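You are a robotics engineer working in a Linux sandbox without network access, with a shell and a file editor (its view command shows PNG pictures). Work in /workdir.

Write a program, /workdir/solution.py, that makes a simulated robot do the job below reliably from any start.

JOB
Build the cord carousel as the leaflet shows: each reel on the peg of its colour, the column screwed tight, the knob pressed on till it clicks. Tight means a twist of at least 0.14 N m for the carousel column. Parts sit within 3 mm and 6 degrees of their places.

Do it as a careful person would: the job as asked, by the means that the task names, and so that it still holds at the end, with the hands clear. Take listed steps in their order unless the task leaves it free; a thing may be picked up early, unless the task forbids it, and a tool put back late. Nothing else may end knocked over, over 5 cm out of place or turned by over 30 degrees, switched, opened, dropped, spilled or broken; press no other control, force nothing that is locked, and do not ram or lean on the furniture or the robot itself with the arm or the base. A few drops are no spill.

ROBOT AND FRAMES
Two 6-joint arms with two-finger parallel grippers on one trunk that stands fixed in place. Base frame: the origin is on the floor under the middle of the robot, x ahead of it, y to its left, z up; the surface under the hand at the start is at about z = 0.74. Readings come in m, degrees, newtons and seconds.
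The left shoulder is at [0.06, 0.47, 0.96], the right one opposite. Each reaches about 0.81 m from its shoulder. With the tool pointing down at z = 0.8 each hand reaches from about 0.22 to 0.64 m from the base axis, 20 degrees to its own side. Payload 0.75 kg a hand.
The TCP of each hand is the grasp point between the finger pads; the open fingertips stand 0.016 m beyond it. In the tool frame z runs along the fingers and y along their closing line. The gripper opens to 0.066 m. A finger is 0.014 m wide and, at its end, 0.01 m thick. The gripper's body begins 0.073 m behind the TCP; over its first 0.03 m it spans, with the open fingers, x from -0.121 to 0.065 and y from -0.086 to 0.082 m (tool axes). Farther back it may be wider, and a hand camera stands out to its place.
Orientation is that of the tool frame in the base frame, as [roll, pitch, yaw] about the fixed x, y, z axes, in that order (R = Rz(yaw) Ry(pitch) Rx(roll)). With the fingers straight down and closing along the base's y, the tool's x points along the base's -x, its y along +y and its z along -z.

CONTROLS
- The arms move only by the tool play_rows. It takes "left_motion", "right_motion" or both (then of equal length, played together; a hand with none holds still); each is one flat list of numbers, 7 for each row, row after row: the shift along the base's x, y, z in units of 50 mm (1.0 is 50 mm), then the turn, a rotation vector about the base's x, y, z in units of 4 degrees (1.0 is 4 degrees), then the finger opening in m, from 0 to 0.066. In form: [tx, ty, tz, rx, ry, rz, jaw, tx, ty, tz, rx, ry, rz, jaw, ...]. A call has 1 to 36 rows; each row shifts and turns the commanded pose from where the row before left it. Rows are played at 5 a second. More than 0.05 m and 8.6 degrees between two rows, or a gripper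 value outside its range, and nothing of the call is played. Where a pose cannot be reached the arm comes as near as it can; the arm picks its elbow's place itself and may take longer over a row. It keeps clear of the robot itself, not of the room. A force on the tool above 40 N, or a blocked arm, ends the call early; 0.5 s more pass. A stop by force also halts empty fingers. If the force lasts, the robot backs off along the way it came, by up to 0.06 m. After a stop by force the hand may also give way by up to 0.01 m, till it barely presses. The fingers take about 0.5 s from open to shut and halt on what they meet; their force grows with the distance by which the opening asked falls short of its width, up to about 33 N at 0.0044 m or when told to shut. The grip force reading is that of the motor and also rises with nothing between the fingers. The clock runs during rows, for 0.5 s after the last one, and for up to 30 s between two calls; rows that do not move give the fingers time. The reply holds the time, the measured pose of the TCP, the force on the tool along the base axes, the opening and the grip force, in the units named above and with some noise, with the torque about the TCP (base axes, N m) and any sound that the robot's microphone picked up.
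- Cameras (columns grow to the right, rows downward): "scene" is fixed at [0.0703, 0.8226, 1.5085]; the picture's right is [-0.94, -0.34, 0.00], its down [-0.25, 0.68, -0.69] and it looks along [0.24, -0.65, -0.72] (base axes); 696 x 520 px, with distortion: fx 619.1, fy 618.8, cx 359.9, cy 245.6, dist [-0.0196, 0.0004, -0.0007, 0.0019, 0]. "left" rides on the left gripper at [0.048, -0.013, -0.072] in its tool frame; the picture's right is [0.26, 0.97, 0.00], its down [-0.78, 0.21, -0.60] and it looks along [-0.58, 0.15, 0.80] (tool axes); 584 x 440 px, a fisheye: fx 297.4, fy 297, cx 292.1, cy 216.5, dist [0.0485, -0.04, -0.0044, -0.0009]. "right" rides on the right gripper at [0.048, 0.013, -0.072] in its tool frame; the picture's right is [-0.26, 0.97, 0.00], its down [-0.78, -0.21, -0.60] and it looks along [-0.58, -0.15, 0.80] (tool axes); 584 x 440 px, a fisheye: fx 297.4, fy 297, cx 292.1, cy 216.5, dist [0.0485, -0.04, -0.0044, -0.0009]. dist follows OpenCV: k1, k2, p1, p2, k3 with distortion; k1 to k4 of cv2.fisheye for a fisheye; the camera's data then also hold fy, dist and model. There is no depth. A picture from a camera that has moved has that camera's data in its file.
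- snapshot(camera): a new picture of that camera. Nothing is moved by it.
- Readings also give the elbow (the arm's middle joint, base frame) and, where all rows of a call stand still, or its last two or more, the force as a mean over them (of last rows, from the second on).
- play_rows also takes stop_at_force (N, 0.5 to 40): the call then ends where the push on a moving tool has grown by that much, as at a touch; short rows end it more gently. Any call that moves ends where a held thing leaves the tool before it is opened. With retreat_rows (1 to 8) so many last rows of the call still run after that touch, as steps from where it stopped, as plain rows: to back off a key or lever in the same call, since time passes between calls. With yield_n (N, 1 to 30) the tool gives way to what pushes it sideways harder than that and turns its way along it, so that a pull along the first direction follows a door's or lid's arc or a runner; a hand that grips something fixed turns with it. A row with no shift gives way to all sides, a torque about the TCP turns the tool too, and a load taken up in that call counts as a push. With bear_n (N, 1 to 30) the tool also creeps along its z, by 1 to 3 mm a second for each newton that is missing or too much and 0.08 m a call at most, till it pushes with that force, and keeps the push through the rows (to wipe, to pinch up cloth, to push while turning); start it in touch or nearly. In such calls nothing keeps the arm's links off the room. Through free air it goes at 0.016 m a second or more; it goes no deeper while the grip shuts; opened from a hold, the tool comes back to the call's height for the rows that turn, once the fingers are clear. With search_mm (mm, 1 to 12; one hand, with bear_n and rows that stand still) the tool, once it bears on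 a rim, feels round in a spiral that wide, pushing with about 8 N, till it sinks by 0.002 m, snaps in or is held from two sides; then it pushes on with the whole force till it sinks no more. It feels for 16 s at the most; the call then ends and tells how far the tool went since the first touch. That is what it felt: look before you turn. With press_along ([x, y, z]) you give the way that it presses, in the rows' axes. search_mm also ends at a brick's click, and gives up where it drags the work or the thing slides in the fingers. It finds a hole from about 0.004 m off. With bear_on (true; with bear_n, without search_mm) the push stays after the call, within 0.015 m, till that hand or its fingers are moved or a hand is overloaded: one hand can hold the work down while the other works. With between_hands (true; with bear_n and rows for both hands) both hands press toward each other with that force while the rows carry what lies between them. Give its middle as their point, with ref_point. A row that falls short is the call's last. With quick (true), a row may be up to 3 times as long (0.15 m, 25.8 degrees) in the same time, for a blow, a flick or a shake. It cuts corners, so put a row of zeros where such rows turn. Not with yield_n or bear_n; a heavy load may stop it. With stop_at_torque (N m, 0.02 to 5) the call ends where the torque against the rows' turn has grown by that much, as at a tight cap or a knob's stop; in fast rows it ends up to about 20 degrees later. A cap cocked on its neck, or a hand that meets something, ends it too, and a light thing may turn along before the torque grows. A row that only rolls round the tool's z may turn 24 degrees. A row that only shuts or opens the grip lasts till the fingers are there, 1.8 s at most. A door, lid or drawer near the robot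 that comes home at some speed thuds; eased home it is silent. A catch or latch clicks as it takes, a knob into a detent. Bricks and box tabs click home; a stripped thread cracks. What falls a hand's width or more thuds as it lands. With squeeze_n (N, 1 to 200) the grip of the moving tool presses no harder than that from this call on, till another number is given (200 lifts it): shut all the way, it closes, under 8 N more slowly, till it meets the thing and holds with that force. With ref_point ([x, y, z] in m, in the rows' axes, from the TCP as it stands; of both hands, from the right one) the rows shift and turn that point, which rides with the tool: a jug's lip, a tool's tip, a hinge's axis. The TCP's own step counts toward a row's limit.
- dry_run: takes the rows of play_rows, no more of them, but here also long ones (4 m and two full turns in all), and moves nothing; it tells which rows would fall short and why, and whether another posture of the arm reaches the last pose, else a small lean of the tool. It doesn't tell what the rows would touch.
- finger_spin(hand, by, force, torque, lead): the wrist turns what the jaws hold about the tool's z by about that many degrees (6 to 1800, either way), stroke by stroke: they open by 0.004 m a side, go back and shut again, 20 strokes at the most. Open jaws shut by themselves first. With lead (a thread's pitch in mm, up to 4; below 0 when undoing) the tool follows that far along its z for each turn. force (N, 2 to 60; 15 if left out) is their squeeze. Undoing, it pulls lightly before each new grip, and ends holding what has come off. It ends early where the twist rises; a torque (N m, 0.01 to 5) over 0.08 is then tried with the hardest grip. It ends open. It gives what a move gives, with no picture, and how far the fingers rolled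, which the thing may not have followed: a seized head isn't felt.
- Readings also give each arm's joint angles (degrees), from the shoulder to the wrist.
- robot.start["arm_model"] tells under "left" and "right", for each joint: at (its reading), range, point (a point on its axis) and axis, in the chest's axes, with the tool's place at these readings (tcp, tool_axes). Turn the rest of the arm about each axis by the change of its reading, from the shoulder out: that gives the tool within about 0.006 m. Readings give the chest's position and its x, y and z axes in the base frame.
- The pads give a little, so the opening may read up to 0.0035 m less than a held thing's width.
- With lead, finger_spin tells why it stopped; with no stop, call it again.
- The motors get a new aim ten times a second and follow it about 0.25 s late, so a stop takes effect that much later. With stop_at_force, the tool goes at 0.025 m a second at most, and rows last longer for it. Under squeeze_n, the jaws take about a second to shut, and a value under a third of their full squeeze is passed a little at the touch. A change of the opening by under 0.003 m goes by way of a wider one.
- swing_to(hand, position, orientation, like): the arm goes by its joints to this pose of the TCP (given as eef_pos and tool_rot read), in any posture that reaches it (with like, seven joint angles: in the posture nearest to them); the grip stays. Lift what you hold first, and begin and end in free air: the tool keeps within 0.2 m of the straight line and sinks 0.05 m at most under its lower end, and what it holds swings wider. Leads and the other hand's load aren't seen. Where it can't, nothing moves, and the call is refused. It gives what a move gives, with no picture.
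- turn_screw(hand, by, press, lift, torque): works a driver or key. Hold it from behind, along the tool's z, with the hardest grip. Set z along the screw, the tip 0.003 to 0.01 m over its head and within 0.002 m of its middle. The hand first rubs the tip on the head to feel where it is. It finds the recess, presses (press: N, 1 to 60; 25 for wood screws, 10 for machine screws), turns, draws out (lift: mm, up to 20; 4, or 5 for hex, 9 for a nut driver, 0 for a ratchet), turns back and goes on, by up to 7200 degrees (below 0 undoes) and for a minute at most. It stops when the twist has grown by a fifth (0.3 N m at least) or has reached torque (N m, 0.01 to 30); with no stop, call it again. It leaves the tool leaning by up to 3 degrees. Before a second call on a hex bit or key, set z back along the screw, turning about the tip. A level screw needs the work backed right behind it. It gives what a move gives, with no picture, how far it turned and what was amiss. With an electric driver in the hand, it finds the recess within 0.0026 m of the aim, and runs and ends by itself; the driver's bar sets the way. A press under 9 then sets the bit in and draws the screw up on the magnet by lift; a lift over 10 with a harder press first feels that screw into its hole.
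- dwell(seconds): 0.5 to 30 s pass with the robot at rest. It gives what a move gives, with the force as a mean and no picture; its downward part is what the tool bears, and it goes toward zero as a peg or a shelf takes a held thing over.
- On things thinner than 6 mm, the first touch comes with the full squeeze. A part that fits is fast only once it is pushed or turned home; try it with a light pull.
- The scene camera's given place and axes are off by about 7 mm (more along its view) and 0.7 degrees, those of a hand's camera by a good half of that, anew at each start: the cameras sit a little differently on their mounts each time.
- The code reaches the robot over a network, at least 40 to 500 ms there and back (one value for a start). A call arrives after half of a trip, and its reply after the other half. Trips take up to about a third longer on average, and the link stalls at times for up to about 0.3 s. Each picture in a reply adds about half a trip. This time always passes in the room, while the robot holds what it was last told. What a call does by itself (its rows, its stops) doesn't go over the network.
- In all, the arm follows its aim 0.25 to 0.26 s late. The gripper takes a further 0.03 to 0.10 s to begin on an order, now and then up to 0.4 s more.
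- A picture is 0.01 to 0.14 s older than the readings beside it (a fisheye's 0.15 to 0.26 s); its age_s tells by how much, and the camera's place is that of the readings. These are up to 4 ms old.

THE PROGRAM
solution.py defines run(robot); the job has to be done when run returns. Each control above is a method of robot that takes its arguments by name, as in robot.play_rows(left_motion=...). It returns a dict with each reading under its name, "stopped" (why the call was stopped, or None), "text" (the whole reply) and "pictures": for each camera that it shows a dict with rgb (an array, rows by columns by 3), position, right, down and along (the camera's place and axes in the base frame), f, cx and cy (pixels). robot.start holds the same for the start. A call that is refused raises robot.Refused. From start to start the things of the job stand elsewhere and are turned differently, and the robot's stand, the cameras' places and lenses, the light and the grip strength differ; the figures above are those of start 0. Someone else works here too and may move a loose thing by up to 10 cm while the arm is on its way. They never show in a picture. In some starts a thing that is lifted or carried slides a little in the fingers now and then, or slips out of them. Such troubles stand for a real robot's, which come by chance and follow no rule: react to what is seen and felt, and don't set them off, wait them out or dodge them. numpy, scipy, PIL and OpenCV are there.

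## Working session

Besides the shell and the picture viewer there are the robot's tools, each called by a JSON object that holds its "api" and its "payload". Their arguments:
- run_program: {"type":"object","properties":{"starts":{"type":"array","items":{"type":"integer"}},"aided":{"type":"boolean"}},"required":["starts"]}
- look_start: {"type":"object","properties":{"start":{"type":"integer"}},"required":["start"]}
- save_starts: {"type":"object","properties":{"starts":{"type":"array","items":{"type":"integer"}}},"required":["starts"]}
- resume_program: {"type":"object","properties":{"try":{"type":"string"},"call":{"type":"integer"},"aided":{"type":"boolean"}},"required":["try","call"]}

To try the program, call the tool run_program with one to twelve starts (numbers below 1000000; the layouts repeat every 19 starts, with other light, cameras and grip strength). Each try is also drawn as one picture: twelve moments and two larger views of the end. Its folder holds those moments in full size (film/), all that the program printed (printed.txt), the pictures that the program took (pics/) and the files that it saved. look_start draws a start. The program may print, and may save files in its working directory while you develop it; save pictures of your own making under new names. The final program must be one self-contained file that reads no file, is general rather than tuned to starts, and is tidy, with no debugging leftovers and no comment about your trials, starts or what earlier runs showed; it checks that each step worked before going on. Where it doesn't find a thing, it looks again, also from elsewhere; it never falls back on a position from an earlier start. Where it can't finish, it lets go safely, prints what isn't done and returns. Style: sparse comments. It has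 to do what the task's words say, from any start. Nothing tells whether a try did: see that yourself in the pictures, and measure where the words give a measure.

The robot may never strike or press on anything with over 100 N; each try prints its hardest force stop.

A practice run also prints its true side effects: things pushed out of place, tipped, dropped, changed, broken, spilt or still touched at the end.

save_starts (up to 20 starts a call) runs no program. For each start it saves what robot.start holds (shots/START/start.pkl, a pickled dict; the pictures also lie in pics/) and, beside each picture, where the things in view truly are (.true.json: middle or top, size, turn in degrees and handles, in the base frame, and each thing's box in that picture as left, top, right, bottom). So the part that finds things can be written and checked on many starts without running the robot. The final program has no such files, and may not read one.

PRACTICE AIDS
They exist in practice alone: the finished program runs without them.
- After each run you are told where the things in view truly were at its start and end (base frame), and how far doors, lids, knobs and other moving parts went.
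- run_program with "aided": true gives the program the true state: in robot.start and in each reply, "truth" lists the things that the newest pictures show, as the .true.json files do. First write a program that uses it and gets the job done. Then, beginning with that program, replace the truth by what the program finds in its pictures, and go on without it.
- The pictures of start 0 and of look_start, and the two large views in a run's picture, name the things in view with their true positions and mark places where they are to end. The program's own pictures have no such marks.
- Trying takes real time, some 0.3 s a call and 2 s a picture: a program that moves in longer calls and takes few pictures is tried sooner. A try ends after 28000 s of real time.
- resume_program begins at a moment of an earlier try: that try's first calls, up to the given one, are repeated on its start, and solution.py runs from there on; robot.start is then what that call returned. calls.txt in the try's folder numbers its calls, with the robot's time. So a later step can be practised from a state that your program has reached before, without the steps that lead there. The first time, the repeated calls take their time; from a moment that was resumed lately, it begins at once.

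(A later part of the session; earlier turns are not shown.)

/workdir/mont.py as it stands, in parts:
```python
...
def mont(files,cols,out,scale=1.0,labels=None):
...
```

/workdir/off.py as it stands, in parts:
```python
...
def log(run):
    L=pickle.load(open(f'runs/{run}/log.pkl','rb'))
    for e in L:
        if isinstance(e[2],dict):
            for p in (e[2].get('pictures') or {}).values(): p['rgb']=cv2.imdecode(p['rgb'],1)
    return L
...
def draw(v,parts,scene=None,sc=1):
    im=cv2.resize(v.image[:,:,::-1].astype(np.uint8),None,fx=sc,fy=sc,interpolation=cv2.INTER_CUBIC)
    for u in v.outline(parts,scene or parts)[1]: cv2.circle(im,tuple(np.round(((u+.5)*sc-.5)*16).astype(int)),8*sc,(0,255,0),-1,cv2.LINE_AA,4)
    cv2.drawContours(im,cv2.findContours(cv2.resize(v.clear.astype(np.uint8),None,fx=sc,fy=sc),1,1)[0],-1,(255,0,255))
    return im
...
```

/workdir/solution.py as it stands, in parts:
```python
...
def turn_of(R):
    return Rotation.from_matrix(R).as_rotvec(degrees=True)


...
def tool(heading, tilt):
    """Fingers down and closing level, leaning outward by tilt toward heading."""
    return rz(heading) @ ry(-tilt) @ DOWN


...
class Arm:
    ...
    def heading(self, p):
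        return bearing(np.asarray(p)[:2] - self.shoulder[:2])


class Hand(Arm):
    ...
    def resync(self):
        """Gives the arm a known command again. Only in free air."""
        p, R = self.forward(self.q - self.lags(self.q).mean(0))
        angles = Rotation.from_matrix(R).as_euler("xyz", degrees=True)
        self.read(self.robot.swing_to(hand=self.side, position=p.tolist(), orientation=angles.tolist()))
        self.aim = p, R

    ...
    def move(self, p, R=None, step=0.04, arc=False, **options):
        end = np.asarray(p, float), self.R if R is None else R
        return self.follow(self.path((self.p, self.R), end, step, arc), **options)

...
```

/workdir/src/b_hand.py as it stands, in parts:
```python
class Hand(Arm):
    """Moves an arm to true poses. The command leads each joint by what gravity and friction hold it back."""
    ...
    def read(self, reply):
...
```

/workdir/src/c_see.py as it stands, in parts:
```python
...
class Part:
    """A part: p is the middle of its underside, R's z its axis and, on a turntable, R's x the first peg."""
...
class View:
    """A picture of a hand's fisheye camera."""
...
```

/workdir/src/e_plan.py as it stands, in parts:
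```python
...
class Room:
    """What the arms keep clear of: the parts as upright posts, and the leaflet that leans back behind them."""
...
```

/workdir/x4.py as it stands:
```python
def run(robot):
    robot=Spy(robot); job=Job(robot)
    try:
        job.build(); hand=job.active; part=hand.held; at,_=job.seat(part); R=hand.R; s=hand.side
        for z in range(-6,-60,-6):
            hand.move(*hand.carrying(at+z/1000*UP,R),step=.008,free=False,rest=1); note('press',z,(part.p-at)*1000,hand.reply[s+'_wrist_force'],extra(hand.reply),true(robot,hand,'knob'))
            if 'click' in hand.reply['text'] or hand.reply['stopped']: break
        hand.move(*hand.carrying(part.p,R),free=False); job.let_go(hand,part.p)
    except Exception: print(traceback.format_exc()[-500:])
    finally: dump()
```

{"api": "run_program", "payload": {"starts": [0,1,2,3], "aided": true}}

```text
start 0: the program ran to its end; ended at 0 s after 0 calls; force stops 0; side effects: none; picture: runs/012_start0/film.png
truly, at the start (base frame, m): carousel foot middle [0.386, 0.118, 0.775], turned -91.0 degrees; thrust ring middle [0.475, 0.237, 0.745], turned -86.0 degrees; large turntable middle [0.496, 0.386, 0.757], turned -86.0 degrees; satin cord reel middle [0.257, -0.069, 0.763], turned -79.0 degrees; satin cord reel middle [0.278, 0.247, 0.763], turned -69.0 degrees; satin cord reel middle [0.241, 0.457, 0.763], turned 102.0 degrees; satin cord reel middle [0.314, -0.225, 0.763], turned -141.0 degrees; satin cord reel middle [0.345, 0.37, 0.763], turned 70.0 degrees; small turntable middle [0.486, -0.126, 0.757], turned -5.0 degrees; satin cord reel middle [0.26, 0.082, 0.763], turned -88.0 degrees; satin cord reel middle [0.41, 0.541, 0.763], turned 147.0 degrees;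 satin cord reel middle [0.261, 0.161, 0.763], turned 89.0 degrees; satin cord reel middle [0.261, 0.327, 0.763], turned 13.0 degrees; satin cord reel middle [0.341, -0.077, 0.763], turned 74.0 degrees; carousel column middle [0.553, 0.215, 0.787], turned -92.0 degrees; carousel knob middle [0.594, 0.096, 0.761], turned -56.0 degrees
truly, at the end (base frame, m): carousel foot middle [0.386, 0.118, 0.775], turned -91.0 degrees; thrust ring middle [0.475, 0.237, 0.745], turned -86.0 degrees; large turntable middle [0.496, 0.386, 0.757], turned -86.0 degrees; satin cord reel middle [0.257, -0.069, 0.763], turned -79.0 degrees; satin cord reel middle [0.278, 0.247, 0.763], turned -69.0 degrees; satin cord reel middle [0.241, 0.457, 0.763], turned 102.0 degrees; satin cord reel middle [0.314, -0.225, 0.763], turned -141.0 degrees; satin cord reel middle [0.345, 0.37, 0.763], turned 70.0 degrees; small turntable middle [0.486, -0.126, 0.757], turned -5.0 degrees; satin cord reel middle [0.26, 0.082, 0.763], turned -88.0 degrees; satin cord reel middle [0.41, 0.541, 0.763], turned 147.0 degrees; satin cord reel middle [0.261, 0.161, 0.763], turned 89.0 degrees; satin cord reel middle [0.261, 0.327, 0.763], turned 13.0 degrees; satin cord reel middle [0.341, -0.077, 0.763], turned 74.0 degrees; carousel column middle [0.553, 0.215, 0.787], turned -92.0 degrees; carousel knob middle [0.594, 0.096, 0.761], turned -56.0 degrees
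Traceback (most recent call last):
  File "solution.py", line 1298, in run
    job.build(); hand=job.active; part=hand.held; at,_=job.seat(part); R=hand.R; s=hand.side
                                       ^^^^^^^^^
AttributeError: 'NoneType' object has no attribute 'held'

start 1: the program ran to its end; ended at 0 s after 0 calls; force stops 0; side effects: none; picture: runs/012_start1/film.png
truly, at the start (base frame, m): carousel foot middle [0.424, 0.082, 0.775], turned -89.0 degrees; thrust ring middle [0.297, 0.001, 0.745], turned 82.0 degrees; large turntable middle [0.545, 0.31, 0.757], turned -70.0 degrees; satin cord reel middle [0.273, -0.202, 0.763], turned 155.0 degrees; satin cord reel middle [0.326, 0.234, 0.763], turned -39.0 degrees; satin cord reel middle [0.327, 0.443, 0.763], turned -60.0 degrees; satin cord reel middle [0.427, -0.286, 0.763], turned -40.0 degrees; satin cord reel middle [0.395, 0.32, 0.763], turned 70.0 degrees; small turntable middle [0.573, -0.182, 0.757], turned -94.0 degrees; satin cord reel middle [0.408, -0.183, 0.763], turned 172.0 degrees; satin cord reel middle [0.439, 0.485, 0.763], turned -18.0 degrees; satin cord reel middle [0.34, -0.09, 0.763], turned 140.0 degrees; satin cord reel middle [0.304, 0.358, 0.763], turned 30.0 degrees; satin cord reel middle [0.314, -0.301, 0.763], turned -61.0 degrees; carousel column middle [0.615, -0.012, 0.787], turned -134.0 degrees; carousel knob middle [0.633, 0.145, 0.761], turned 4.0 degrees
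truly, at the end (base frame, m): carousel foot middle [0.424, 0.082, 0.775], turned -89.0 degrees; thrust ring middle [0.297, 0.001, 0.745], turned 82.0 degrees; large turntable middle [0.545, 0.31, 0.757], turned -70.0 degrees; satin cord reel middle [0.273, -0.202, 0.763], turned 155.0 degrees; satin cord reel middle [0.326, 0.234, 0.763], turned -39.0 degrees; satin cord reel middle [0.327, 0.443, 0.763], turned -60.0 degrees; satin cord reel middle [0.427, -0.286, 0.763], turned -40.0 degrees; satin cord reel middle [0.395, 0.32, 0.763], turned 70.0 degrees; small turntable middle [0.573, -0.182, 0.757], turned -94.0 degrees; satin cord reel middle [0.408, -0.183, 0.763], turned 172.0 degrees; satin cord reel middle [0.439, 0.485, 0.763], turned -18.0 degrees; satin cord reel middle [0.34, -0.09, 0.763], turned 140.0 degrees; satin cord reel middle [0.304, 0.358, 0.763], turned 30.0 degrees; satin cord reel middle [0.314, -0.301, 0.763], turned -61.0 degrees; carousel column middle [0.615, -0.012, 0.787], turned -134.0 degrees; carousel knob middle [0.633, 0.145, 0.761], turned 4.0 degrees
Traceback (most recent call last):
  File "solution.py", line 1298, in run
    job.build(); hand=job.active; part=hand.held; at,_=job.seat(part); R=hand.R; s=hand.side
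                                       ^^^^^^^^^
AttributeError: 'NoneType' object has no attribute 'held'

start 2: the program ran to its end; ended at 0 s after 0 calls; force stops 0; side effects: none; picture: runs/012_start2/film.png
truly, at the start (base frame, m): carousel foot middle [0.299, -0.031, 0.775], turned 1.0 degrees; thrust ring middle [0.359, 0.099, 0.745], turned 107.0 degrees; large turntable middle [0.557, 0.267, 0.757], turned -81.0 degrees; satin cord reel middle [0.283, -0.346, 0.763], turned 102.0 degrees; satin cord reel middle [0.241, 0.31, 0.763], turned -103.0 degrees; satin cord reel middle [0.363, 0.432, 0.763], turned -12.0 degrees; satin cord reel middle [0.266, -0.173, 0.763], turned -8.0 degrees; satin cord reel middle [0.441, 0.04, 0.763], turned 5.0 degrees; small turntable middle [0.442, -0.309, 0.757], turned 161.0 degrees; satin cord reel middle [0.423, -0.046, 0.763], turned -93.0 degrees; satin cord reel middle [0.379, 0.283, 0.763], turned -39.0 degrees; satin cord reel middle [0.586, -0.037, 0.763], turned -87.0 degrees; satin cord reel middle [0.388, 0.185, 0.763], turned -68.0 degrees; satin cord reel middle [0.273, -0.263, 0.763], turned 68.0 degrees; carousel column middle [0.519, -0.134, 0.787], turned -49.0 degrees; carousel knob middle [0.556, 0.069, 0.761], turned 124.0 degrees
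truly, at the end (base frame, m): carousel foot middle [0.299, -0.031, 0.775], turned 1.0 degrees; thrust ring middle [0.359, 0.099, 0.745], turned 107.0 degrees; large turntable middle [0.557, 0.267, 0.757], turned -81.0 degrees; satin cord reel middle [0.283, -0.346, 0.763], turned 102.0 degrees; satin cord reel middle [0.241, 0.31, 0.763], turned -103.0 degrees; satin cord reel middle [0.363, 0.432, 0.763], turned -12.0 degrees; satin cord reel middle [0.266, -0.173, 0.763], turned -8.0 degrees; satin cord reel middle [0.441, 0.04, 0.763], turned 5.0 degrees; small turntable middle [0.442, -0.309, 0.757], turned 161.0 degrees; satin cord reel middle [0.423, -0.046, 0.763], turned -93.0 degrees; satin cord reel middle [0.379, 0.283, 0.763], turned -39.0 degrees; satin cord reel middle [0.586, -0.037, 0.763], turned -87.0 degrees; satin cord reel middle [0.388, 0.185, 0.763], turned -68.0 degrees; satin cord reel middle [0.273, -0.263, 0.763], turned 68.0 degrees; carousel column middle [0.519, -0.134, 0.787], turned -49.0 degrees; carousel knob middle [0.556, 0.069, 0.761], turned 124.0 degrees
Traceback (most recent call last):
  File "solution.py", line 1298, in run
    job.build(); hand=job.active; part=hand.held; at,_=job.seat(part); R=hand.R; s=hand.side
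                                       ^^^^^^^^^
AttributeError: 'NoneType' object has no attribute 'held'

start 3: the program ran to its end; ended at 0 s after 0 calls; force stops 0; side effects: none; picture: runs/012_start3/film.png
truly, at the start (base frame, m): carousel foot middle [0.423, 0.195, 0.775], turned -101.0 degrees; thrust ring middle [0.638, 0.338, 0.745], turned 92.0 degrees; large turntable middle [0.592, 0.509, 0.757], turned 175.0 degrees; satin cord reel middle [0.401, -0.062, 0.763], turned -85.0 degrees; satin cord reel middle [0.26, 0.199, 0.763], turned -25.0 degrees; satin cord reel middle [0.359, 0.491, 0.763], turned -58.0 degrees; satin cord reel middle [0.324, -0.173, 0.763], turned -105.0 degrees; satin cord reel middle [0.441, 0.431, 0.763], turned -5.0 degrees; small turntable middle [0.535, -0.058, 0.757], turned 90.0 degrees; satin cord reel middle [0.337, 0.055, 0.763], turned -78.0 degrees; satin cord reel middle [0.351, 0.605, 0.763], turned 15.0 degrees; satin cord reel middle [0.445, -0.239, 0.763], turned -167.0 degrees; satin cord reel middle [0.297, 0.389, 0.763], turned 0.0 degrees; satin cord reel middle [0.314, -0.074, 0.763], turned -35.0 degrees; carousel column middle [0.446, 0.326, 0.787], turned 95.0 degrees; carousel knob middle [0.642, 0.144, 0.761], turned 45.0 degrees
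truly, at the end (base frame, m): carousel foot middle [0.423, 0.195, 0.775], turned -101.0 degrees; thrust ring middle [0.638, 0.338, 0.745], turned 92.0 degrees; large turntable middle [0.592, 0.509, 0.757], turned 175.0 degrees; satin cord reel middle [0.401, -0.062, 0.763], turned -85.0 degrees; satin cord reel middle [0.26, 0.199, 0.763], turned -25.0 degrees; satin cord reel middle [0.359, 0.491, 0.763], turned -58.0 degrees; satin cord reel middle [0.324, -0.173, 0.763], turned -105.0 degrees; satin cord reel middle [0.441, 0.431, 0.763], turned -5.0 degrees; small turntable middle [0.535, -0.058, 0.757], turned 90.0 degrees; satin cord reel middle [0.337, 0.055, 0.763], turned -78.0 degrees; satin cord reel middle [0.351, 0.605, 0.763], turned 15.0 degrees; satin cord reel middle [0.445, -0.239, 0.763], turned -167.0 degrees; satin cord reel middle [0.297, 0.389, 0.763], turned 0.0 degrees; satin cord reel middle [0.314, -0.074, 0.763], turned -35.0 degrees; carousel column middle [0.446, 0.326, 0.787], turned 95.0 degrees; carousel knob middle [0.642, 0.144, 0.761], turned 45.0 degrees
Traceback (most recent call last):
  File "solution.py", line 1298, in run
    job.build(); hand=job.active; part=hand.held; at,_=job.seat(part); R=hand.R; s=hand.side
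                                       ^^^^^^^^^
AttributeError: 'NoneType' object has no attribute 'held'
```

```bash
cd /workdir; for d in runs/012*; do echo == $d; grep -E ' (!|lost|find|relay|strokes|twists|ran|press) ' $d/notes.txt | cut -c1-220; tail -3 $d/notes.txt| cut -c1-200; done
```

```text
== runs/012_start0
== runs/012_start1
== runs/012_start2
== runs/012_start3
```

```bash
cd /workdir && rm -rf runs/012_* && sed -i 's/job.build();/job.survey(); job.build();/' x4.py && cat src/*.py dev.py x4.py > solution.py
```

```text
(no output)
```

{"api": "run_program", "payload": {"starts": [0,1,3], "aided": true}}

```text
start 0: the program ran to its end; ended at 1015 s after 460 calls; force stops 1, the hardest at 40 N; side effects: none; picture: runs/013_start0/film.png
truly, at the start (base frame, m): carousel foot middle [0.386, 0.118, 0.775], turned -91.0 degrees; thrust ring middle [0.475, 0.237, 0.745], turned -86.0 degrees; large turntable middle [0.496, 0.386, 0.757], turned -86.0 degrees; satin cord reel middle [0.257, -0.069, 0.763], turned -79.0 degrees; satin cord reel middle [0.278, 0.247, 0.763], turned -69.0 degrees; satin cord reel middle [0.241, 0.457, 0.763], turned 102.0 degrees; satin cord reel middle [0.314, -0.225, 0.763], turned -141.0 degrees; satin cord reel middle [0.345, 0.37, 0.763], turned 70.0 degrees; small turntable middle [0.486, -0.126, 0.757], turned -5.0 degrees; satin cord reel middle [0.26, 0.082, 0.763], turned -88.0 degrees; satin cord reel middle [0.41, 0.541, 0.763], turned 147.0 degrees; satin cord reel middle [0.261, 0.161, 0.763], turned 89.0 degrees; satin cord reel middle [0.261, 0.327, 0.763], turned 13.0 degrees; satin cord reel middle [0.341, -0.077, 0.763], turned 74.0 degrees; carousel column middle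 [0.553, 0.215, 0.787], turned -92.0 degrees; carousel knob middle [0.594, 0.096, 0.761], turned -56.0 degrees
truly, at the end (base frame, m): carousel foot middle [0.386, 0.118, 0.775], turned -91.0 degrees; large turntable middle [0.386, 0.118, 0.789], turned -122.0 degrees; satin cord reel middle [0.333, 0.151, 0.803], turned -59.0 degrees; satin cord reel middle [0.338, 0.077, 0.803], turned -92.0 degrees; satin cord reel middle [0.448, 0.123, 0.803], turned -119.0 degrees; satin cord reel middle [0.401, 0.178, 0.803], turned 61.0 degrees; small turntable middle [0.386, 0.118, 0.87], turned 45.0 degrees; satin cord reel middle [0.43, 0.074, 0.884], turned -131.0 degrees; satin cord reel middle [0.441, 0.146, 0.884], turned 83.0 degrees; satin cord reel middle [0.376, 0.18, 0.884], turned 55.0 degrees; satin cord reel middle [0.324, 0.128, 0.884], turned -28.0 degrees; satin cord reel middle [0.357, 0.062, 0.884], turned 81.0 degrees; carousel knob middle [0.386, 0.118, 0.899], turned -66.0 degrees; carousel leaflet middle [0.757, 0.099, 0.873], turned -90.0 degrees

start 1: the program ran to its end; ended at 434 s after 220 calls; force stops 0; side effects: cc column is still touched; picture: runs/013_start1/film.png
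truly, at the start (base frame, m): carousel foot middle [0.424, 0.082, 0.775], turned -89.0 degrees; thrust ring middle [0.297, 0.001, 0.745], turned 82.0 degrees; large turntable middle [0.545, 0.31, 0.757], turned -70.0 degrees; satin cord reel middle [0.273, -0.202, 0.763], turned 155.0 degrees; satin cord reel middle [0.326, 0.234, 0.763], turned -39.0 degrees; satin cord reel middle [0.327, 0.443, 0.763], turned -60.0 degrees; satin cord reel middle [0.427, -0.286, 0.763], turned -40.0 degrees; satin cord reel middle [0.395, 0.32, 0.763], turned 70.0 degrees; small turntable middle [0.573, -0.182, 0.757], turned -94.0 degrees; satin cord reel middle [0.408, -0.183, 0.763], turned 172.0 degrees; satin cord reel middle [0.439, 0.485, 0.763], turned -18.0 degrees; satin cord reel middle [0.34, -0.09, 0.763], turned 140.0 degrees; satin cord reel middle [0.304, 0.358, 0.763], turned 30.0 degrees; satin cord reel middle [0.314, -0.301, 0.763], turned -61.0 degrees; carousel column middle [0.615, -0.012, 0.787], turned -134.0 degrees; carousel knob middle [0.633, 0.145, 0.761], turned 4.0 degrees
truly, at the end (base frame, m): carousel foot middle [0.424, 0.082, 0.775], turned -89.0 degrees; large turntable middle [0.424, 0.082, 0.789], turned -104.0 degrees; satin cord reel middle [0.363, 0.097, 0.803], turned 134.0 degrees; satin cord reel middle [0.391, 0.029, 0.803], turned -54.0 degrees; satin cord reel middle [0.465, 0.034, 0.803], turned -31.0 degrees; satin cord reel middle [0.483, 0.106, 0.803], turned 9.0 degrees; satin cord reel middle [0.42, 0.145, 0.803], turned 75.0 degrees; small turntable middle [0.573, -0.182, 0.757], turned -94.0 degrees; satin cord reel middle [0.408, -0.183, 0.763], turned 172.0 degrees; satin cord reel middle [0.439, 0.485, 0.763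], turned -18.0 degrees; satin cord reel middle [0.34, -0.09, 0.763], turned 140.0 degrees; satin cord reel middle [0.304, 0.358, 0.763], turned 30.0 degrees; satin cord reel middle [0.314, -0.301, 0.763], turned -61.0 degrees; carousel column middle [0.424, 0.083, 0.854], turned -128.0 degrees; carousel knob middle [0.633, 0.145, 0.761], turned 4.0 degrees; carousel leaflet middle [0.787, 0.106, 0.873], turned -89.0 degrees
ecent call last):
  File "solution.py", line 1298, in run
    job.survey(); job.build(); hand=job.active; part=hand.held; at,_=job.seat(part); R=hand.R; s=hand.side
                  ~~~~~~~~~^^
  File "solution.py", line 1248, in build
    if self.fit(part):
       ~~~~~~~~^^^^^^
  File "solution.py", line 1170, in fit
    self.insert(hand, tool(there, tilt))
    ~~~~~~~~~~~^^^^^^^^^^^^^^^^^^^^^^^^^
  File "solution.py", line 1136, in insert
    raise Trouble("stuck")
<run_path>.Trouble: stuck

start 3: the program ran to its end; ended at 127 s after 57 calls; force stops 0; side effects: none; picture: runs/013_start3/film.png
truly, at the start (base frame, m): carousel foot middle [0.423, 0.195, 0.775], turned -101.0 degrees; thrust ring middle [0.638, 0.338, 0.745], turned 92.0 degrees; large turntable middle [0.592, 0.509, 0.757], turned 175.0 degrees; satin cord reel middle [0.401, -0.062, 0.763], turned -85.0 degrees; satin cord reel middle [0.26, 0.199, 0.763], turned -25.0 degrees; satin cord reel middle [0.359, 0.491, 0.763], turned -58.0 degrees; satin cord reel middle [0.324, -0.173, 0.763], turned -105.0 degrees; satin cord reel middle [0.441, 0.431, 0.763], turned -5.0 degrees; small turntable middle [0.535, -0.058, 0.757], turned 90.0 degrees; satin cord reel middle [0.337, 0.055, 0.763], turned -78.0 degrees; satin cord reel middle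 [0.351, 0.605, 0.763], turned 15.0 degrees; satin cord reel middle [0.445, -0.239, 0.763], turned -167.0 degrees; satin cord reel middle [0.297, 0.389, 0.763], turned 0.0 degrees; satin cord reel middle [0.314, -0.074, 0.763], turned -35.0 degrees; carousel column middle [0.446, 0.326, 0.787], turned 95.0 degrees; carousel knob middle [0.642, 0.144, 0.761], turned 45.0 degrees
truly, at the end (base frame, m): carousel foot middle [0.423, 0.195, 0.775], turned -101.0 degrees; thrust ring middle [0.644, 0.338, 0.745], turned 93.0 degrees; large turntable middle [0.592, 0.509, 0.757], turned 175.0 degrees; satin cord reel middle [0.401, -0.062, 0.763], turned -85.0 degrees; satin cord reel middle [0.26, 0.199, 0.763], turned -25.0 degrees; satin cord reel middle [0.359, 0.491, 0.763], turned -58.0 degrees; satin cord reel middle [0.324, -0.173, 0.763], turned -105.0 degrees; satin cord reel middle [0.441, 0.431, 0.763], turned -5.0 degrees; small turntable middle [0.535, -0.058, 0.757], turned 90.0 degrees; satin cord reel middle [0.337, 0.055, 0.763], turned -78.0 degrees; satin cord reel middle [0.351, 0.605, 0.763], turned 15.0 degrees; satin cord reel middle [0.445, -0.239, 0.763], turned -167.0 degrees; satin cord reel middle [0.297, 0.389, 0.763], turned 0.0 degrees; satin cord reel middle [0.314, -0.074, 0.763], turned -35.0 degrees; carousel column middle [0.446, 0.326, 0.787], turned 95.0 degrees; carousel knob middle [0.642, 0.144, 0.761], turned 45.0 degrees
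^^^^^^
  File "solution.py", line 1121, in insert
    self.travel(hand, hand.carrying(at + (depth + 0.02) * UP + 0.025 * hand.sign * R[:, 1], R))
    ~~~~~~~~~~~^^^^^^^^^^^^^^^^^^^^^^^^^^^^^^^^^^^^^^^^^^^^^^^^^^^^^^^^^^^^^^^^^^^^^^^^^^^^^^^^
  File "solution.py", line 911, in travel
    raise Trouble("the arm was stopped: " + str(hand.reply["stopped"]))
<run_path>.Trouble: the arm was stopped: stopped in row 7 (left hand): the held thing left the tool; the commanded pose is now the measured one
```

```bash
cd /workdir; n=$(ls runs | tail -1 | cut -c1-3); for d in runs/$n*; do echo == $d; grep -E ' (!|lost|find|relay|strokes|twists|ran|press) ' $d/notes.txt | cut -c1-220; tail -3 $d/notes.txt| cut -c1-200; done
```

```text
== runs/013_start0
112 258 lost orange reel
114 263 find orange reel [(0.84, array([336.5, 269.2, 740. ])), (-1.14, array([326.3, -36. , 740. ])), (-1.17, array([388.9, 493.2, 740. ]))]
152 338 relay pink reel 0.1 [264. -16. 740.] [] right 0
220 484 strokes left 0 280.0
227 501 twists [7. 7.]
230 513 ran -0.01 [-0.2 -0.1 -0.7] 11.7
240 535 twists [7.7 1. ]
243 547 ran 0.07 [-1.4  0.2  0.6] 11.4
253 569 twists [ 4.9 -8.9]
256 581 ran 0.05 [-0.7 -0.   1.6] 11.8
266 602 twists [7. 8.]
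269 614 ran 0.01 [-0.   0.2 -1. ] 11.8
279 636 twists [5.  8.1]
282 648 ran 0.05 [-1.1  0.   0.5] 11.5
291 669 twists [-3.9  8. ]
294 681 ran 0.11 [ 1.6 -0.1 -2.5] 8.2
308 707 twists [18. 28. 23. 26. 33. 21. 37. 43.]
337 780 ! play_rows None left hand out of reach, approached as far as the arm can: row 2 (row 2: the arm would meet the robot's body; short by 0.005 m and 0.0 degrees)
374 853 ! play_rows None left hand out of reach, approached as far as the arm can: row 2 (row 2: the arm would meet the robot's body; short by 0.007 m and 0.0 degrees)
444 992 ! play_rows None heard: snap
446 994 press -6 [ 0.5 -0.3  0.7] [-3.3, 4.8, 18.0]  [([0.386, 0.118, 0.899], -66.0, [0.878, 0.921])]
448 996 press -12 [ 1.5 -1.3  0.7] [-9.4, 12.8, 26.6]  [([0.387, 0.117, 0.899], -66.0, [0.878, 0.921])]
450 999 press -18 [ 2.  -1.8  0.5] [-14.6, 16.6, 29.1]  [([0.387, 0.117, 0.899], -66.0, [0.878, 0.921])]
452 1002 press -24 [ 3.5 -4.2  0.4] [-16.0, 16.9, 31.3]  [([0.388, 0.116, 0.9], -66.0, [0.878, 0.922])]
454 1005 press -30 [ 4.5 -4.4 -5.7] [-14.3, 16.8, 30.8]  [([0.386, 0.118, 0.899], -66.0, [0.878, 0.921])]
455 1008 ! play_rows stopped in row 6 (left hand): the force on the tool passed its limit at 40 N (the readings are from after the stop); the commanded pose is now the measured one 
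456 1008 press -36 [ 4.8 -5.4 -6.9] [-1.1, 1.8, 2.5] stops so far: 1, the hardest at 40 N | stopped in row 6 (left hand): the force on the tool passed its limit at 40 N (the readings are from after the stop); the command
454 1005 press -30 [ 4.5 -4.4 -5.7] [-14.3, 16.8, 30.8]  [([0.386, 0.118, 0.899], -66.0, [0.878, 0.921])]
455 1008 ! play_rows stopped in row 6 (left hand): the force on the tool passed its limit at 40 N (the readings are from after the stop); the commanded pose is now the measured one 
456 1008 press -36 [ 4.8 -5.4 -6.9] [-1.1, 1.8, 2.5] stops so far: 1, the hardest at 40 N | stopped in row 6 (left hand): the force on the tool passed its limit at 40 N (the readings are from after th
== runs/013_start1
92 196 lost red reel
94 202 find red reel [(0.82, array([ 355. , -218.8,  740. ])), (0.38, array([715.1,  14.2, 740. ])), (0.17, array([703.4, -63.2, 740. ]))]
153 305 relay pink reel 0.1 [282. -16. 740.] [] right 0
219 433 over right [-0.1 -0.3  5.2]
219 433 settled right [-0.1 -0.3  5.2]
220 434 down right [0.2 1.4 6.1] 0 [-1.1, 0.8, 6.2]
== runs/013_start3
57 127 ! play_rows stopped in row 7 (left hand): the held thing left the tool; the commanded pose is now the measured one 
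54 123 shut left 33.7
56 124 inspect p25 ring [-2.6 -0.   0.1] [-0.  -0.7  0. ] (0.66, 111.0)
57 127 ! play_rows stopped in row 7 (left hand): the held thing left the tool; the commanded pose is now the measured one 
```

```bash
cd /workdir && tail -8 runs/013_start3/notes.txt | cut -c1-150; echo; tail -14 runs/013_start1/notes.txt; echo; grep -B3 -A4 'out of reach' runs/013_start0/notes.txt | cut -c1-120; grep -A14 'plan knob' runs/013_start0/notes.txt | cut -c1-120; grep -B2 lost runs/013_start[01]/notes.txt -h; cat > vw.py <<'EOF'
# python vw.py run pic[:zoom] ... : pictures with the fitted outlines
from off import *
def parts_of(S):
    out=[]
    for kind,p,R,colour,pegs,loaded,fitted,axial in S['parts']:
        q=Part(kind,p,R,colour); q.pegs,q.loaded,q.fitted,q.axial=pegs,loaded,fitted,axial; out.append(q)
    return out
def get(L,n):
    class R: start=L[0][2]
    H={s:Hand(R,s) for s in ('left','right')}; k=0; S=None; pic=None
    for e in L:
        if e[0]=='snapshot':
            k+=1
            if k>n: break
            if k==n: pic=e; op={s:h.opening for s,h in H.items()}
        elif e[0] in('fit','state'): S=e[1]
        elif isinstance(e[2],dict) and 'left_opening' in e[2] and k<n:
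            for h in H.values(): h.read(e[2])
    for h,x,t in zip(H.values(),S['errors'],S['table']): h.errors=x; h.table_colour=t; h.read(h.reply)
    c=pic[1]['camera']; return View(H[c],pic[2]['pictures'][c]),parts_of(S),S
if __name__=='__main__':
    ims=[]; 
    for a in sys.argv[1:]:
        if '_' in a: L=log(a); continue
        v,P,S=get(L,int(a.rstrip('zn'))); im=draw(v,P if 'n' not in a else [],P,2)
        ims.append(im[100:540,292:876] if 'z' in a else cv2.resize(im,None,fx=.5,fy=.5,interpolation=cv2.INTER_AREA))
    mont(ims,min(3,len(ims)),'v/a.png',labels=[a for a in sys.argv[1:] if '_' not in a])
EOF
python vw.py 013_start3 24z 25z 013_start1 $(grep inspect runs/013_start1/notes.txt | tail -2 | awk '{print substr($4,2)"z"}')
```

```text
49 83 survey yellow:358,490 white:440,429 purple:295,387 teal:350,603 orange:258,197 red:401,-65 black:313,-76 blue:444,-241 pink:323,-176 green:337,5
49 83 plan ring (0.6, 'left', 8)
51 119 sight p23 ring [-0.4  0.6  0. ] [0. 0. 0.] (0.84, 127.0)
53 121 sight p24 ring [ 0.2 -0.   0. ] [0. 0. 0.] (0.76, 150.0)
53 121 grasp left [-1.2 -0.3 -0.8]
54 123 shut left 33.7
56 124 inspect p25 ring [-2.6 -0.   0.1] [-0.  -0.7  0. ] (0.66, 111.0)
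57 127 ! play_rows stopped in row 7 (left hand): the held thing left the tool; the commanded pose is now the measured one 

203 398 down left [-0.6  0.  -1. ] -2 [1.7, -1.0, 5.2]
206 402 sight p71 white reel [ 0.2 -0.1  0. ] [0. 0. 0.] (0.82, 193.0)
206 402 plan column (9.9, 'right', 42)
209 417 sight p72 column [-0.1 -0.1  0. ] [0. 0. 0.] (0.68, 143.0)
211 420 sight p73 column [-0.2  0.2  0. ] [0. 0. 0.] (0.65, 209.0)
211 420 grasp right [-2.4 -0.2 -1.9]
212 422 shut right 11.2
214 423 inspect p74 column [ 0.1  2.  -0.5] [ 0.1  0.5 -0.1] (0.72, 174.0)
216 429 inspect p75 column [ 0.2 -0.1  0.3] [ 0.  -0.1 -0. ] (0.62, 174.0)
216 429 sight p75 large turntable [ 0.6 -1.   0. ] [ 0.   0.  -0.3] (0.7, 437.0)
219 433 inspect p76 column [ 0.2  0.1 -0.4] [-0.1  0.1  0.1] (0.59, 174.0)
219 433 over right [-0.1 -0.3  5.2]
219 433 settled right [-0.1 -0.3  5.2]
220 434 down right [0.2 1.4 6.1] 0 [-1.1, 0.8, 6.2]

333 763 sight p90 small turntable [0.5 0.4 0. ] [ 0.   0.  -0.1] (0.67, 392.0)
333 763 plan green reel (3.4, 'left', 23)
336 777 sight p91 green reel [-0.1  0.   0. ] [0. 0. 0.] (0.7, 201.0)
337 780 ! play_rows None left hand out of reach, approached as far as the arm can: row 2 (row 2: the arm would meet the 
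338 780 sight p92 green reel [-0.   0.3  0. ] [0. 0. 0.] (0.59, 239.0)
338 780 grasp left [-2.2  0.6 18.9]
339 782 shut left 47.9
341 784 inspect p93 green reel [-2.1  0.5  1. ] [ 0.  -1.8 -0. ] (0.69, 205.0)
--
371 843 sight p102 teal reel [-0.1  0.2  0. ] [0. 0. 0.] (0.82, 186.0)
371 843 plan blue reel (3.3, 'left', 23)
373 851 sight p103 blue reel [ 0.3 -0.2  0. ] [0. 0. 0.] (0.66, 204.0)
374 853 ! play_rows None left hand out of reach, approached as far as the arm can: row 2 (row 2: the arm would meet the 
375 853 sight p104 blue reel [ 1.2 -0.2  0. ] [0. 0. 0.] (0.59, 238.0)
375 853 grasp left [-4.1  3.9 18.8]
376 856 shut left 47.5
378 858 inspect p105 blue reel [-0.8  2.5  0.1] [-0.3 -1.5  0.1] (0.67, 202.0)
427 953 plan knob (3.1, 'left', 23)
430 967 sight p121 knob [-0.5  0.6  0. ] [0. 0. 0.] (0.72, 93.0)
432 969 sight p122 knob [0.1 0.  0. ] [0. 0. 0.] (0.66, 123.0)
432 969 grasp left [5.8 0.1 5.8]
433 972 shut left 32.3
435 974 inspect p123 knob [ 1.2  2.4 -1.5] [-1.2  0.4  0.5] (0.28, 97.0)
437 981 inspect p124 knob [-1.5  1.7 -0.1] [ 0.1 -1.7 -0.1] (0.58, 96.0)
437 981 sight p124 small turntable [0.6 0.6 0. ] [ 0.   0.  -0.6] (0.71, 634.0)
440 985 inspect p125 knob [0.1 0.5 0.8] [ 0.3  1.3 -0.1] (0.55, 94.0)
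440 985 over left [2.1 2.1 4.2]
442 989 settled left [-0.1  0.1  4.4]
443 991 down left [-0.1 -0.1  4.9] 5 [1.0, -0.4, 4.5]
444 992 ! play_rows None heard: snap
444 992 down left [ 0.1 -0.   0.9] -2 [-1.9, 2.4, 11.7]
446 994 press -6 [ 0.5 -0.3  0.7] [-3.3, 4.8, 18.0]  [([0.386, 0.118, 0.899], -66.0, [0.878, 0.921])]
110 253 plan orange reel (0.0, 'left', 0)
112 258 sight p41 orange reel [-3.  -0.6  0. ] [0. 0. 0.] (0.02, 186.0)
112 258 lost orange reel
--
89 182 plan red reel (2.3, 'right', 16)
92 196 sight p35 red reel [ 2.8 -3.6  0. ] [0. 0. 0.] (0.03, 199.0)
92 196 lost red reel
```

View /workdir/v/a.png

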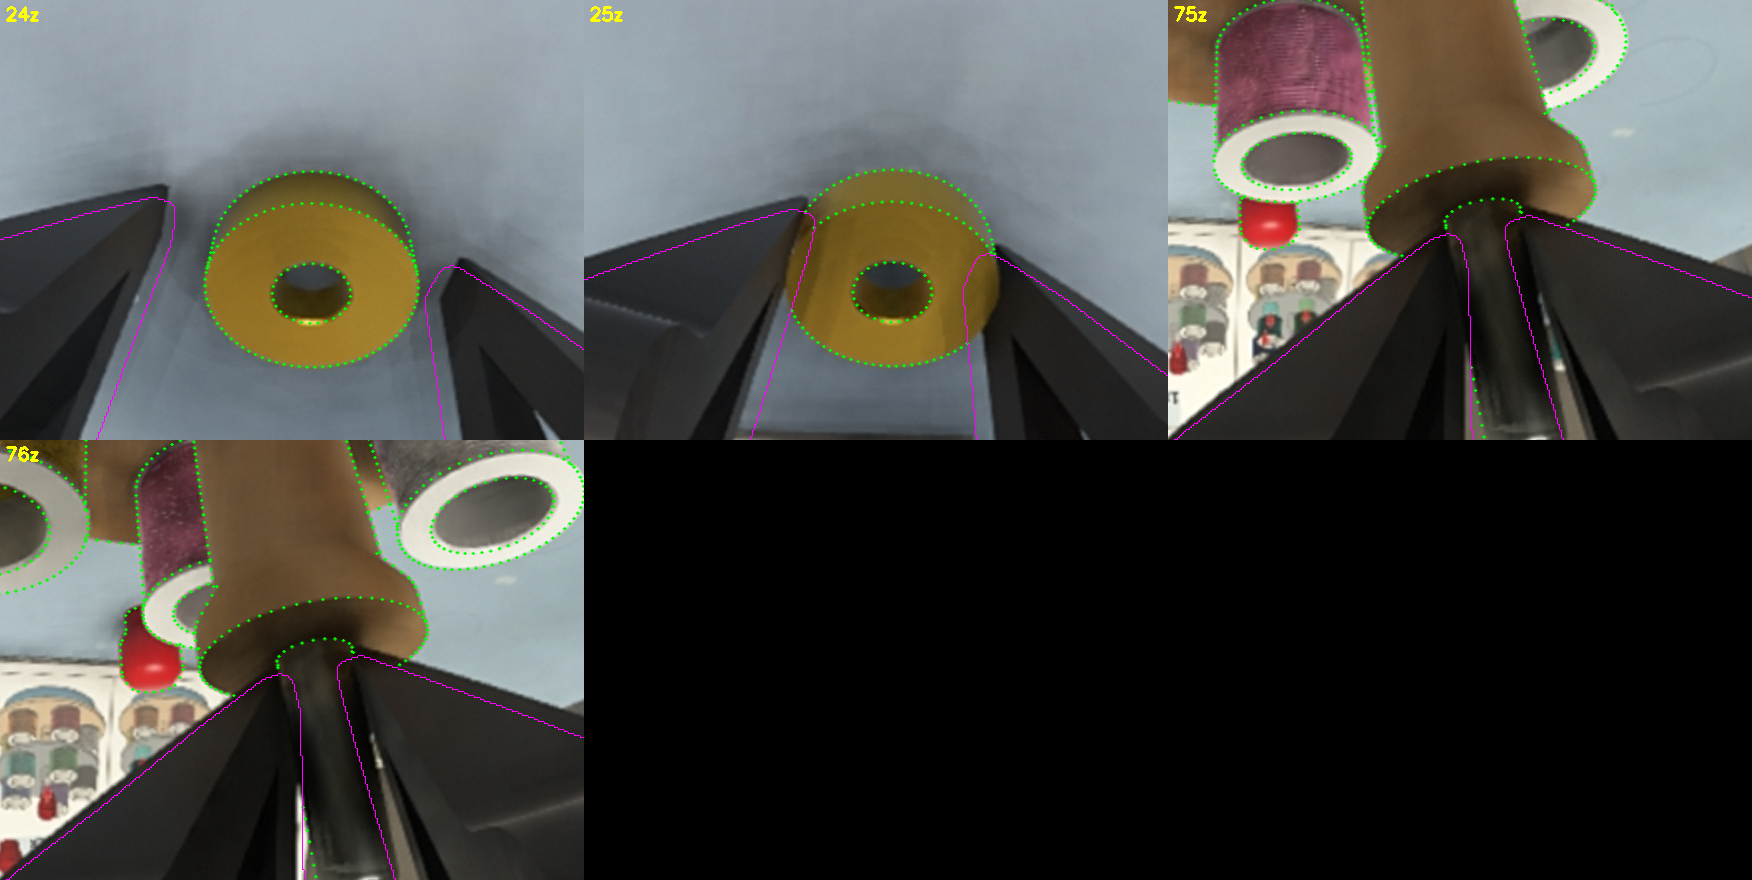

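```bash
cd /workdir && cat > t6.py <<'EOF'
from vw import *
L=log('013_start0'); C=[e for e in L[1:] if e[0] not in('fit','state')]
for i in (336,373,428,430,432,433):
    n,k,r=C[i]; print(i+1,n,len(k.get('left_motion',[]))//7,r['left_eef_pos'],r['left_tool_rot'],r['left_wrist_force'],r['left_joint angles'],r['left_elbow'])
print(C[336][2]['text'][-330:]); print(C[443][2].keys())
EOF
python t6.py; cat > x5.py <<'EOF'
def run(robot):
    h=Hand(robot,'left'); h.resync(); p=np.array([.35,.2,.95]); h.move(p,tool(-40,0))
    def ok(p,R):
        p0,R0=h.aim; up=np.r_[p[:2],.95]
        r=robot.dry_run(left_motion=[*(up-p0)/.05,*turn_of(R@R0.T)/4,.066,*(p-up)/.05,0,0,0,.066]); return 'body' not in r['text'],r['text']
    print(ok(np.array([.15,.1,.77]),tool(-70,23))[1][:400]); print(ok(np.array([.3,.1,.77]),tool(-70,23))[1][:200])
    for z in (.75,.77,.80):
      for tilt,off in ((0,0),(0,60),(16,0),(23,0),(23,-30),(23,30),(36,0)):
        o=[]
        for y in (-.03,.08,.2,.32,.47):
            a,b=.1,.36
            for k in range(6):
                p=np.array([(a+b)/2,y,z])
                if ok(p,tool(h.heading(p)+off,tilt))[0]: b=p[0]
                else: a=p[0]
            o.append(round(b*1000))
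        print(z,tilt,off,*o)
EOF
cat src/*.py x5.py > solution.py
```

```text
337 play_rows 5 [0.2472, 0.0776, 0.7898] [-177.5, 22.8, 178.0] [-2.4, 4.7, 3.7] [73.9, 28.3, 0.0, 109.4, -35.3, 37.8, 98.6] [0.1117, 0.2842, 1.1959]
374 play_rows 5 [0.247, 0.1599, 0.79] [-178.1, 22.1, 172.5] [-2.9, 6.2, 4.5] [68.9, 18.3, 0.0, 128.5, -43.3, 27.2, 98.9] [0.1138, 0.331, 1.2252]
429 play_rows 27 [0.5877, 0.0948, 0.82] [-179.3, 25.9, 145.8] [1.9, -1.6, 3.1] [35.3, 53.0, 0.0, 55.1, 0.4, 46.0, 0.7] [0.2872, 0.3112, 1.093]
431 play_rows 5 [0.5982, 0.0944, 0.7804] [-178.8, 26.2, 146.9] [-14.9, 10.1, 4.1] [34.7, 58.7, 0.0, 51.8, 0.8, 43.3, 0.8] [0.2959, 0.3056, 1.0643]
433 play_rows 4 [0.5991, 0.0946, 0.781] [-178.9, 26.2, 146.8] [-13.3, 8.5, 2.6] [34.7, 58.8, 0.0, 51.5, 0.6, 43.4, 0.8] [0.2969, 0.3035, 1.064]
434 play_rows 4 [0.5993, 0.0939, 0.8019] [-178.7, 25.8, 147.0] [5.0, -4.7, -5.9] [34.7, 57.2, 0.0, 50.4, 0.7, 46.6, 1.0] [0.2928, 0.308, 1.0684]
[-0.03, -0.15, 0.02]
right_opening: 0.0384
right_grasp_force: 0.1
right_joint angles: [-7.8, -21.5, 0.0, 122.9, 1.5, 78.8, -0.4]
right_elbow: [0.007, -0.4651, 1.2608]
left joints allow a turn about the tool's z of: [0.0, -20.0]
chest position: [0.0001, -0.0, 0.9601]
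chest axes: [[1.0, 0.0, 0.0], [0.0, 1.0, 0.0], [0.0, 0.0, 1.0]]
dict_keys(['stopped', 'text', 't', 'left_eef_pos', 'left_tool_rot', 'left_wrist_force', 'left_ft_torque', 'left_opening', 'left_grasp_force', 'left_joint angles', 'left_elbow', 'right_eef_pos', 'right_tool_rot', 'right_wrist_force', 'right_ft_torque', 'right_opening', 'right_grasp_force', 'right_joint angles', 'right_elbow', "left joints allow a turn about the tool's z of", 'chest position', 'chest axes', 'heard', 'truth', 'pictures'])
```

{"api": "run_program", "payload": {"starts": [0], "aided": true}}

```text
start 0: the program ran to its end; ended at 298 s after 634 calls; force stops 0; side effects: none; picture: runs/014_start0/film.png
truly, at the start (base frame, m): carousel foot middle [0.386, 0.118, 0.775], turned -91.0 degrees; thrust ring middle [0.475, 0.237, 0.745], turned -86.0 degrees; large turntable middle [0.496, 0.386, 0.757], turned -86.0 degrees; satin cord reel middle [0.257, -0.069, 0.763], turned -79.0 degrees; satin cord reel middle [0.278, 0.247, 0.763], turned -69.0 degrees; satin cord reel middle [0.241, 0.457, 0.763], turned 102.0 degrees; satin cord reel middle [0.314, -0.225, 0.763], turned -141.0 degrees; satin cord reel middle [0.345, 0.37, 0.763], turned 70.0 degrees; small turntable middle [0.486, -0.126, 0.757], turned -5.0 degrees; satin cord reel middle [0.26, 0.082, 0.763], turned -88.0 degrees; satin cord reel middle [0.41, 0.541, 0.763], turned 147.0 degrees; satin cord reel middle [0.261, 0.161, 0.763], turned 89.0 degrees; satin cord reel middle [0.261, 0.327, 0.763], turned 13.0 degrees; satin cord reel middle [0.341, -0.077, 0.763], turned 74.0 degrees; carousel column middle [0.553, 0.215, 0.787], turned -92.0 degrees; carousel knob middle [0.594, 0.096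, 0.761], turned -56.0 degrees
truly, at the end (base frame, m): carousel foot middle [0.386, 0.118, 0.775], turned -91.0 degrees; thrust ring middle [0.475, 0.237, 0.745], turned -86.0 degrees; large turntable middle [0.496, 0.386, 0.757], turned -86.0 degrees; satin cord reel middle [0.257, -0.069, 0.763], turned -79.0 degrees; satin cord reel middle [0.278, 0.247, 0.763], turned -69.0 degrees; satin cord reel middle [0.241, 0.457, 0.763], turned 102.0 degrees; satin cord reel middle [0.314, -0.225, 0.763], turned -141.0 degrees; satin cord reel middle [0.345, 0.37, 0.763], turned 70.0 degrees; small turntable middle [0.486, -0.126, 0.757], turned -5.0 degrees; satin cord reel middle [0.26, 0.082, 0.763], turned -88.0 degrees; satin cord reel middle [0.41, 0.541, 0.763], turned 147.0 degrees; satin cord reel middle [0.261, 0.161, 0.763], turned 89.0 degrees; satin cord reel middle [0.261, 0.327, 0.763], turned 13.0 degrees; satin cord reel middle [0.341, -0.077, 0.763], turned 74.0 degrees; carousel column middle [0.553, 0.215, 0.787], turned -92.0 degrees; carousel knob middle [0.594, 0.096, 0.761], turned -56.0 degrees
left hand would fall short: row 2 (row 2: the arm would meet the robot's body; short by 0.086 m and 0.0 degrees; no clear posture reaches the last pose from here)
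every row is in reach
0.75 0 0 185 258 254 246 246
0.75 0 60 185 246 242 238 258
0.75 16 0 234 271 271 262 267
0.75 23 0 254 275 279 275 271
0.75 23 -30 218 262 267 275 271
0.75 23 30 267 271 271 271 275
0.75 36 0 287 291 295 295 299
0.77 0 0 185 246 242 238 234
0.77 0 60 185 214 210 222 254
0.77 16 0 234 267 267 258 267
0.77 23 0 254 271 271 267 271
0.77 23 -30 218 250 262 271 267
0.77 23 30 267 267 271 271 271
0.77 36 0 279 283 287 287 283
0.8 0 0 185 238 234 230 230
0.8 0 60 185 206 197 210 250
0.8 16 0 234 242 242 234 254
0.8 23 0 250 250 250 250 262
0.8 23 -30 218 238 242 250 262
0.8 23 30 250 246 242 234 267
0.8 36 0 254 258 258 271 283
```

```bash
cd /workdir && cat > t6.py <<'EOF'
from vw import *
L=log('013_start0'); v,P,S=get(L,122); h=v.hand
room=Room(P,S['wall']); print(h.p,h.q)
for x,y,r,z in room.posts:
    if z>.88 and r>.02:
        a=np.radians(np.arange(0,360,5)); rim=np.c_[x+r*np.cos(a),y+r*np.sin(a),0*a+z]; T=(rim-h.p)@h.R*1000
        k=np.hypot(T[:,0],T[:,1]).argmin(); print('rim nearest tool axis',T[k])
ims=[]
for run,f in (('013_start0',None),):
    fs=sorted(glob.glob(f'runs/{run}/film/*')); print(fs[-3:])
ims=[(255*(cv2.imread(f)/255.)**.55).astype('uint8') for f in sorted(glob.glob('runs/013_start1/film/*'))[6:]]
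mont(ims,3,'v/a.png',.85)
EOF
python t6.py
```

```text
[0.6  0.1  0.78] [34.77 58.61 52.    0.68 43.17  1.  ]
rim nearest tool axis [ 138.53  -50.4  -202.52]
rim nearest tool axis [ 153.08 -118.   -208.74]
rim nearest tool axis [  98.99 -146.85 -184.87]
rim nearest tool axis [  52.19  -94.08 -164.42]
rim nearest tool axis [  72.34  -37.74 -173.43]
['runs/013_start0/film/09_647s.png', 'runs/013_start0/film/10_889s.png', 'runs/013_start0/film/11_1015s.png']
```

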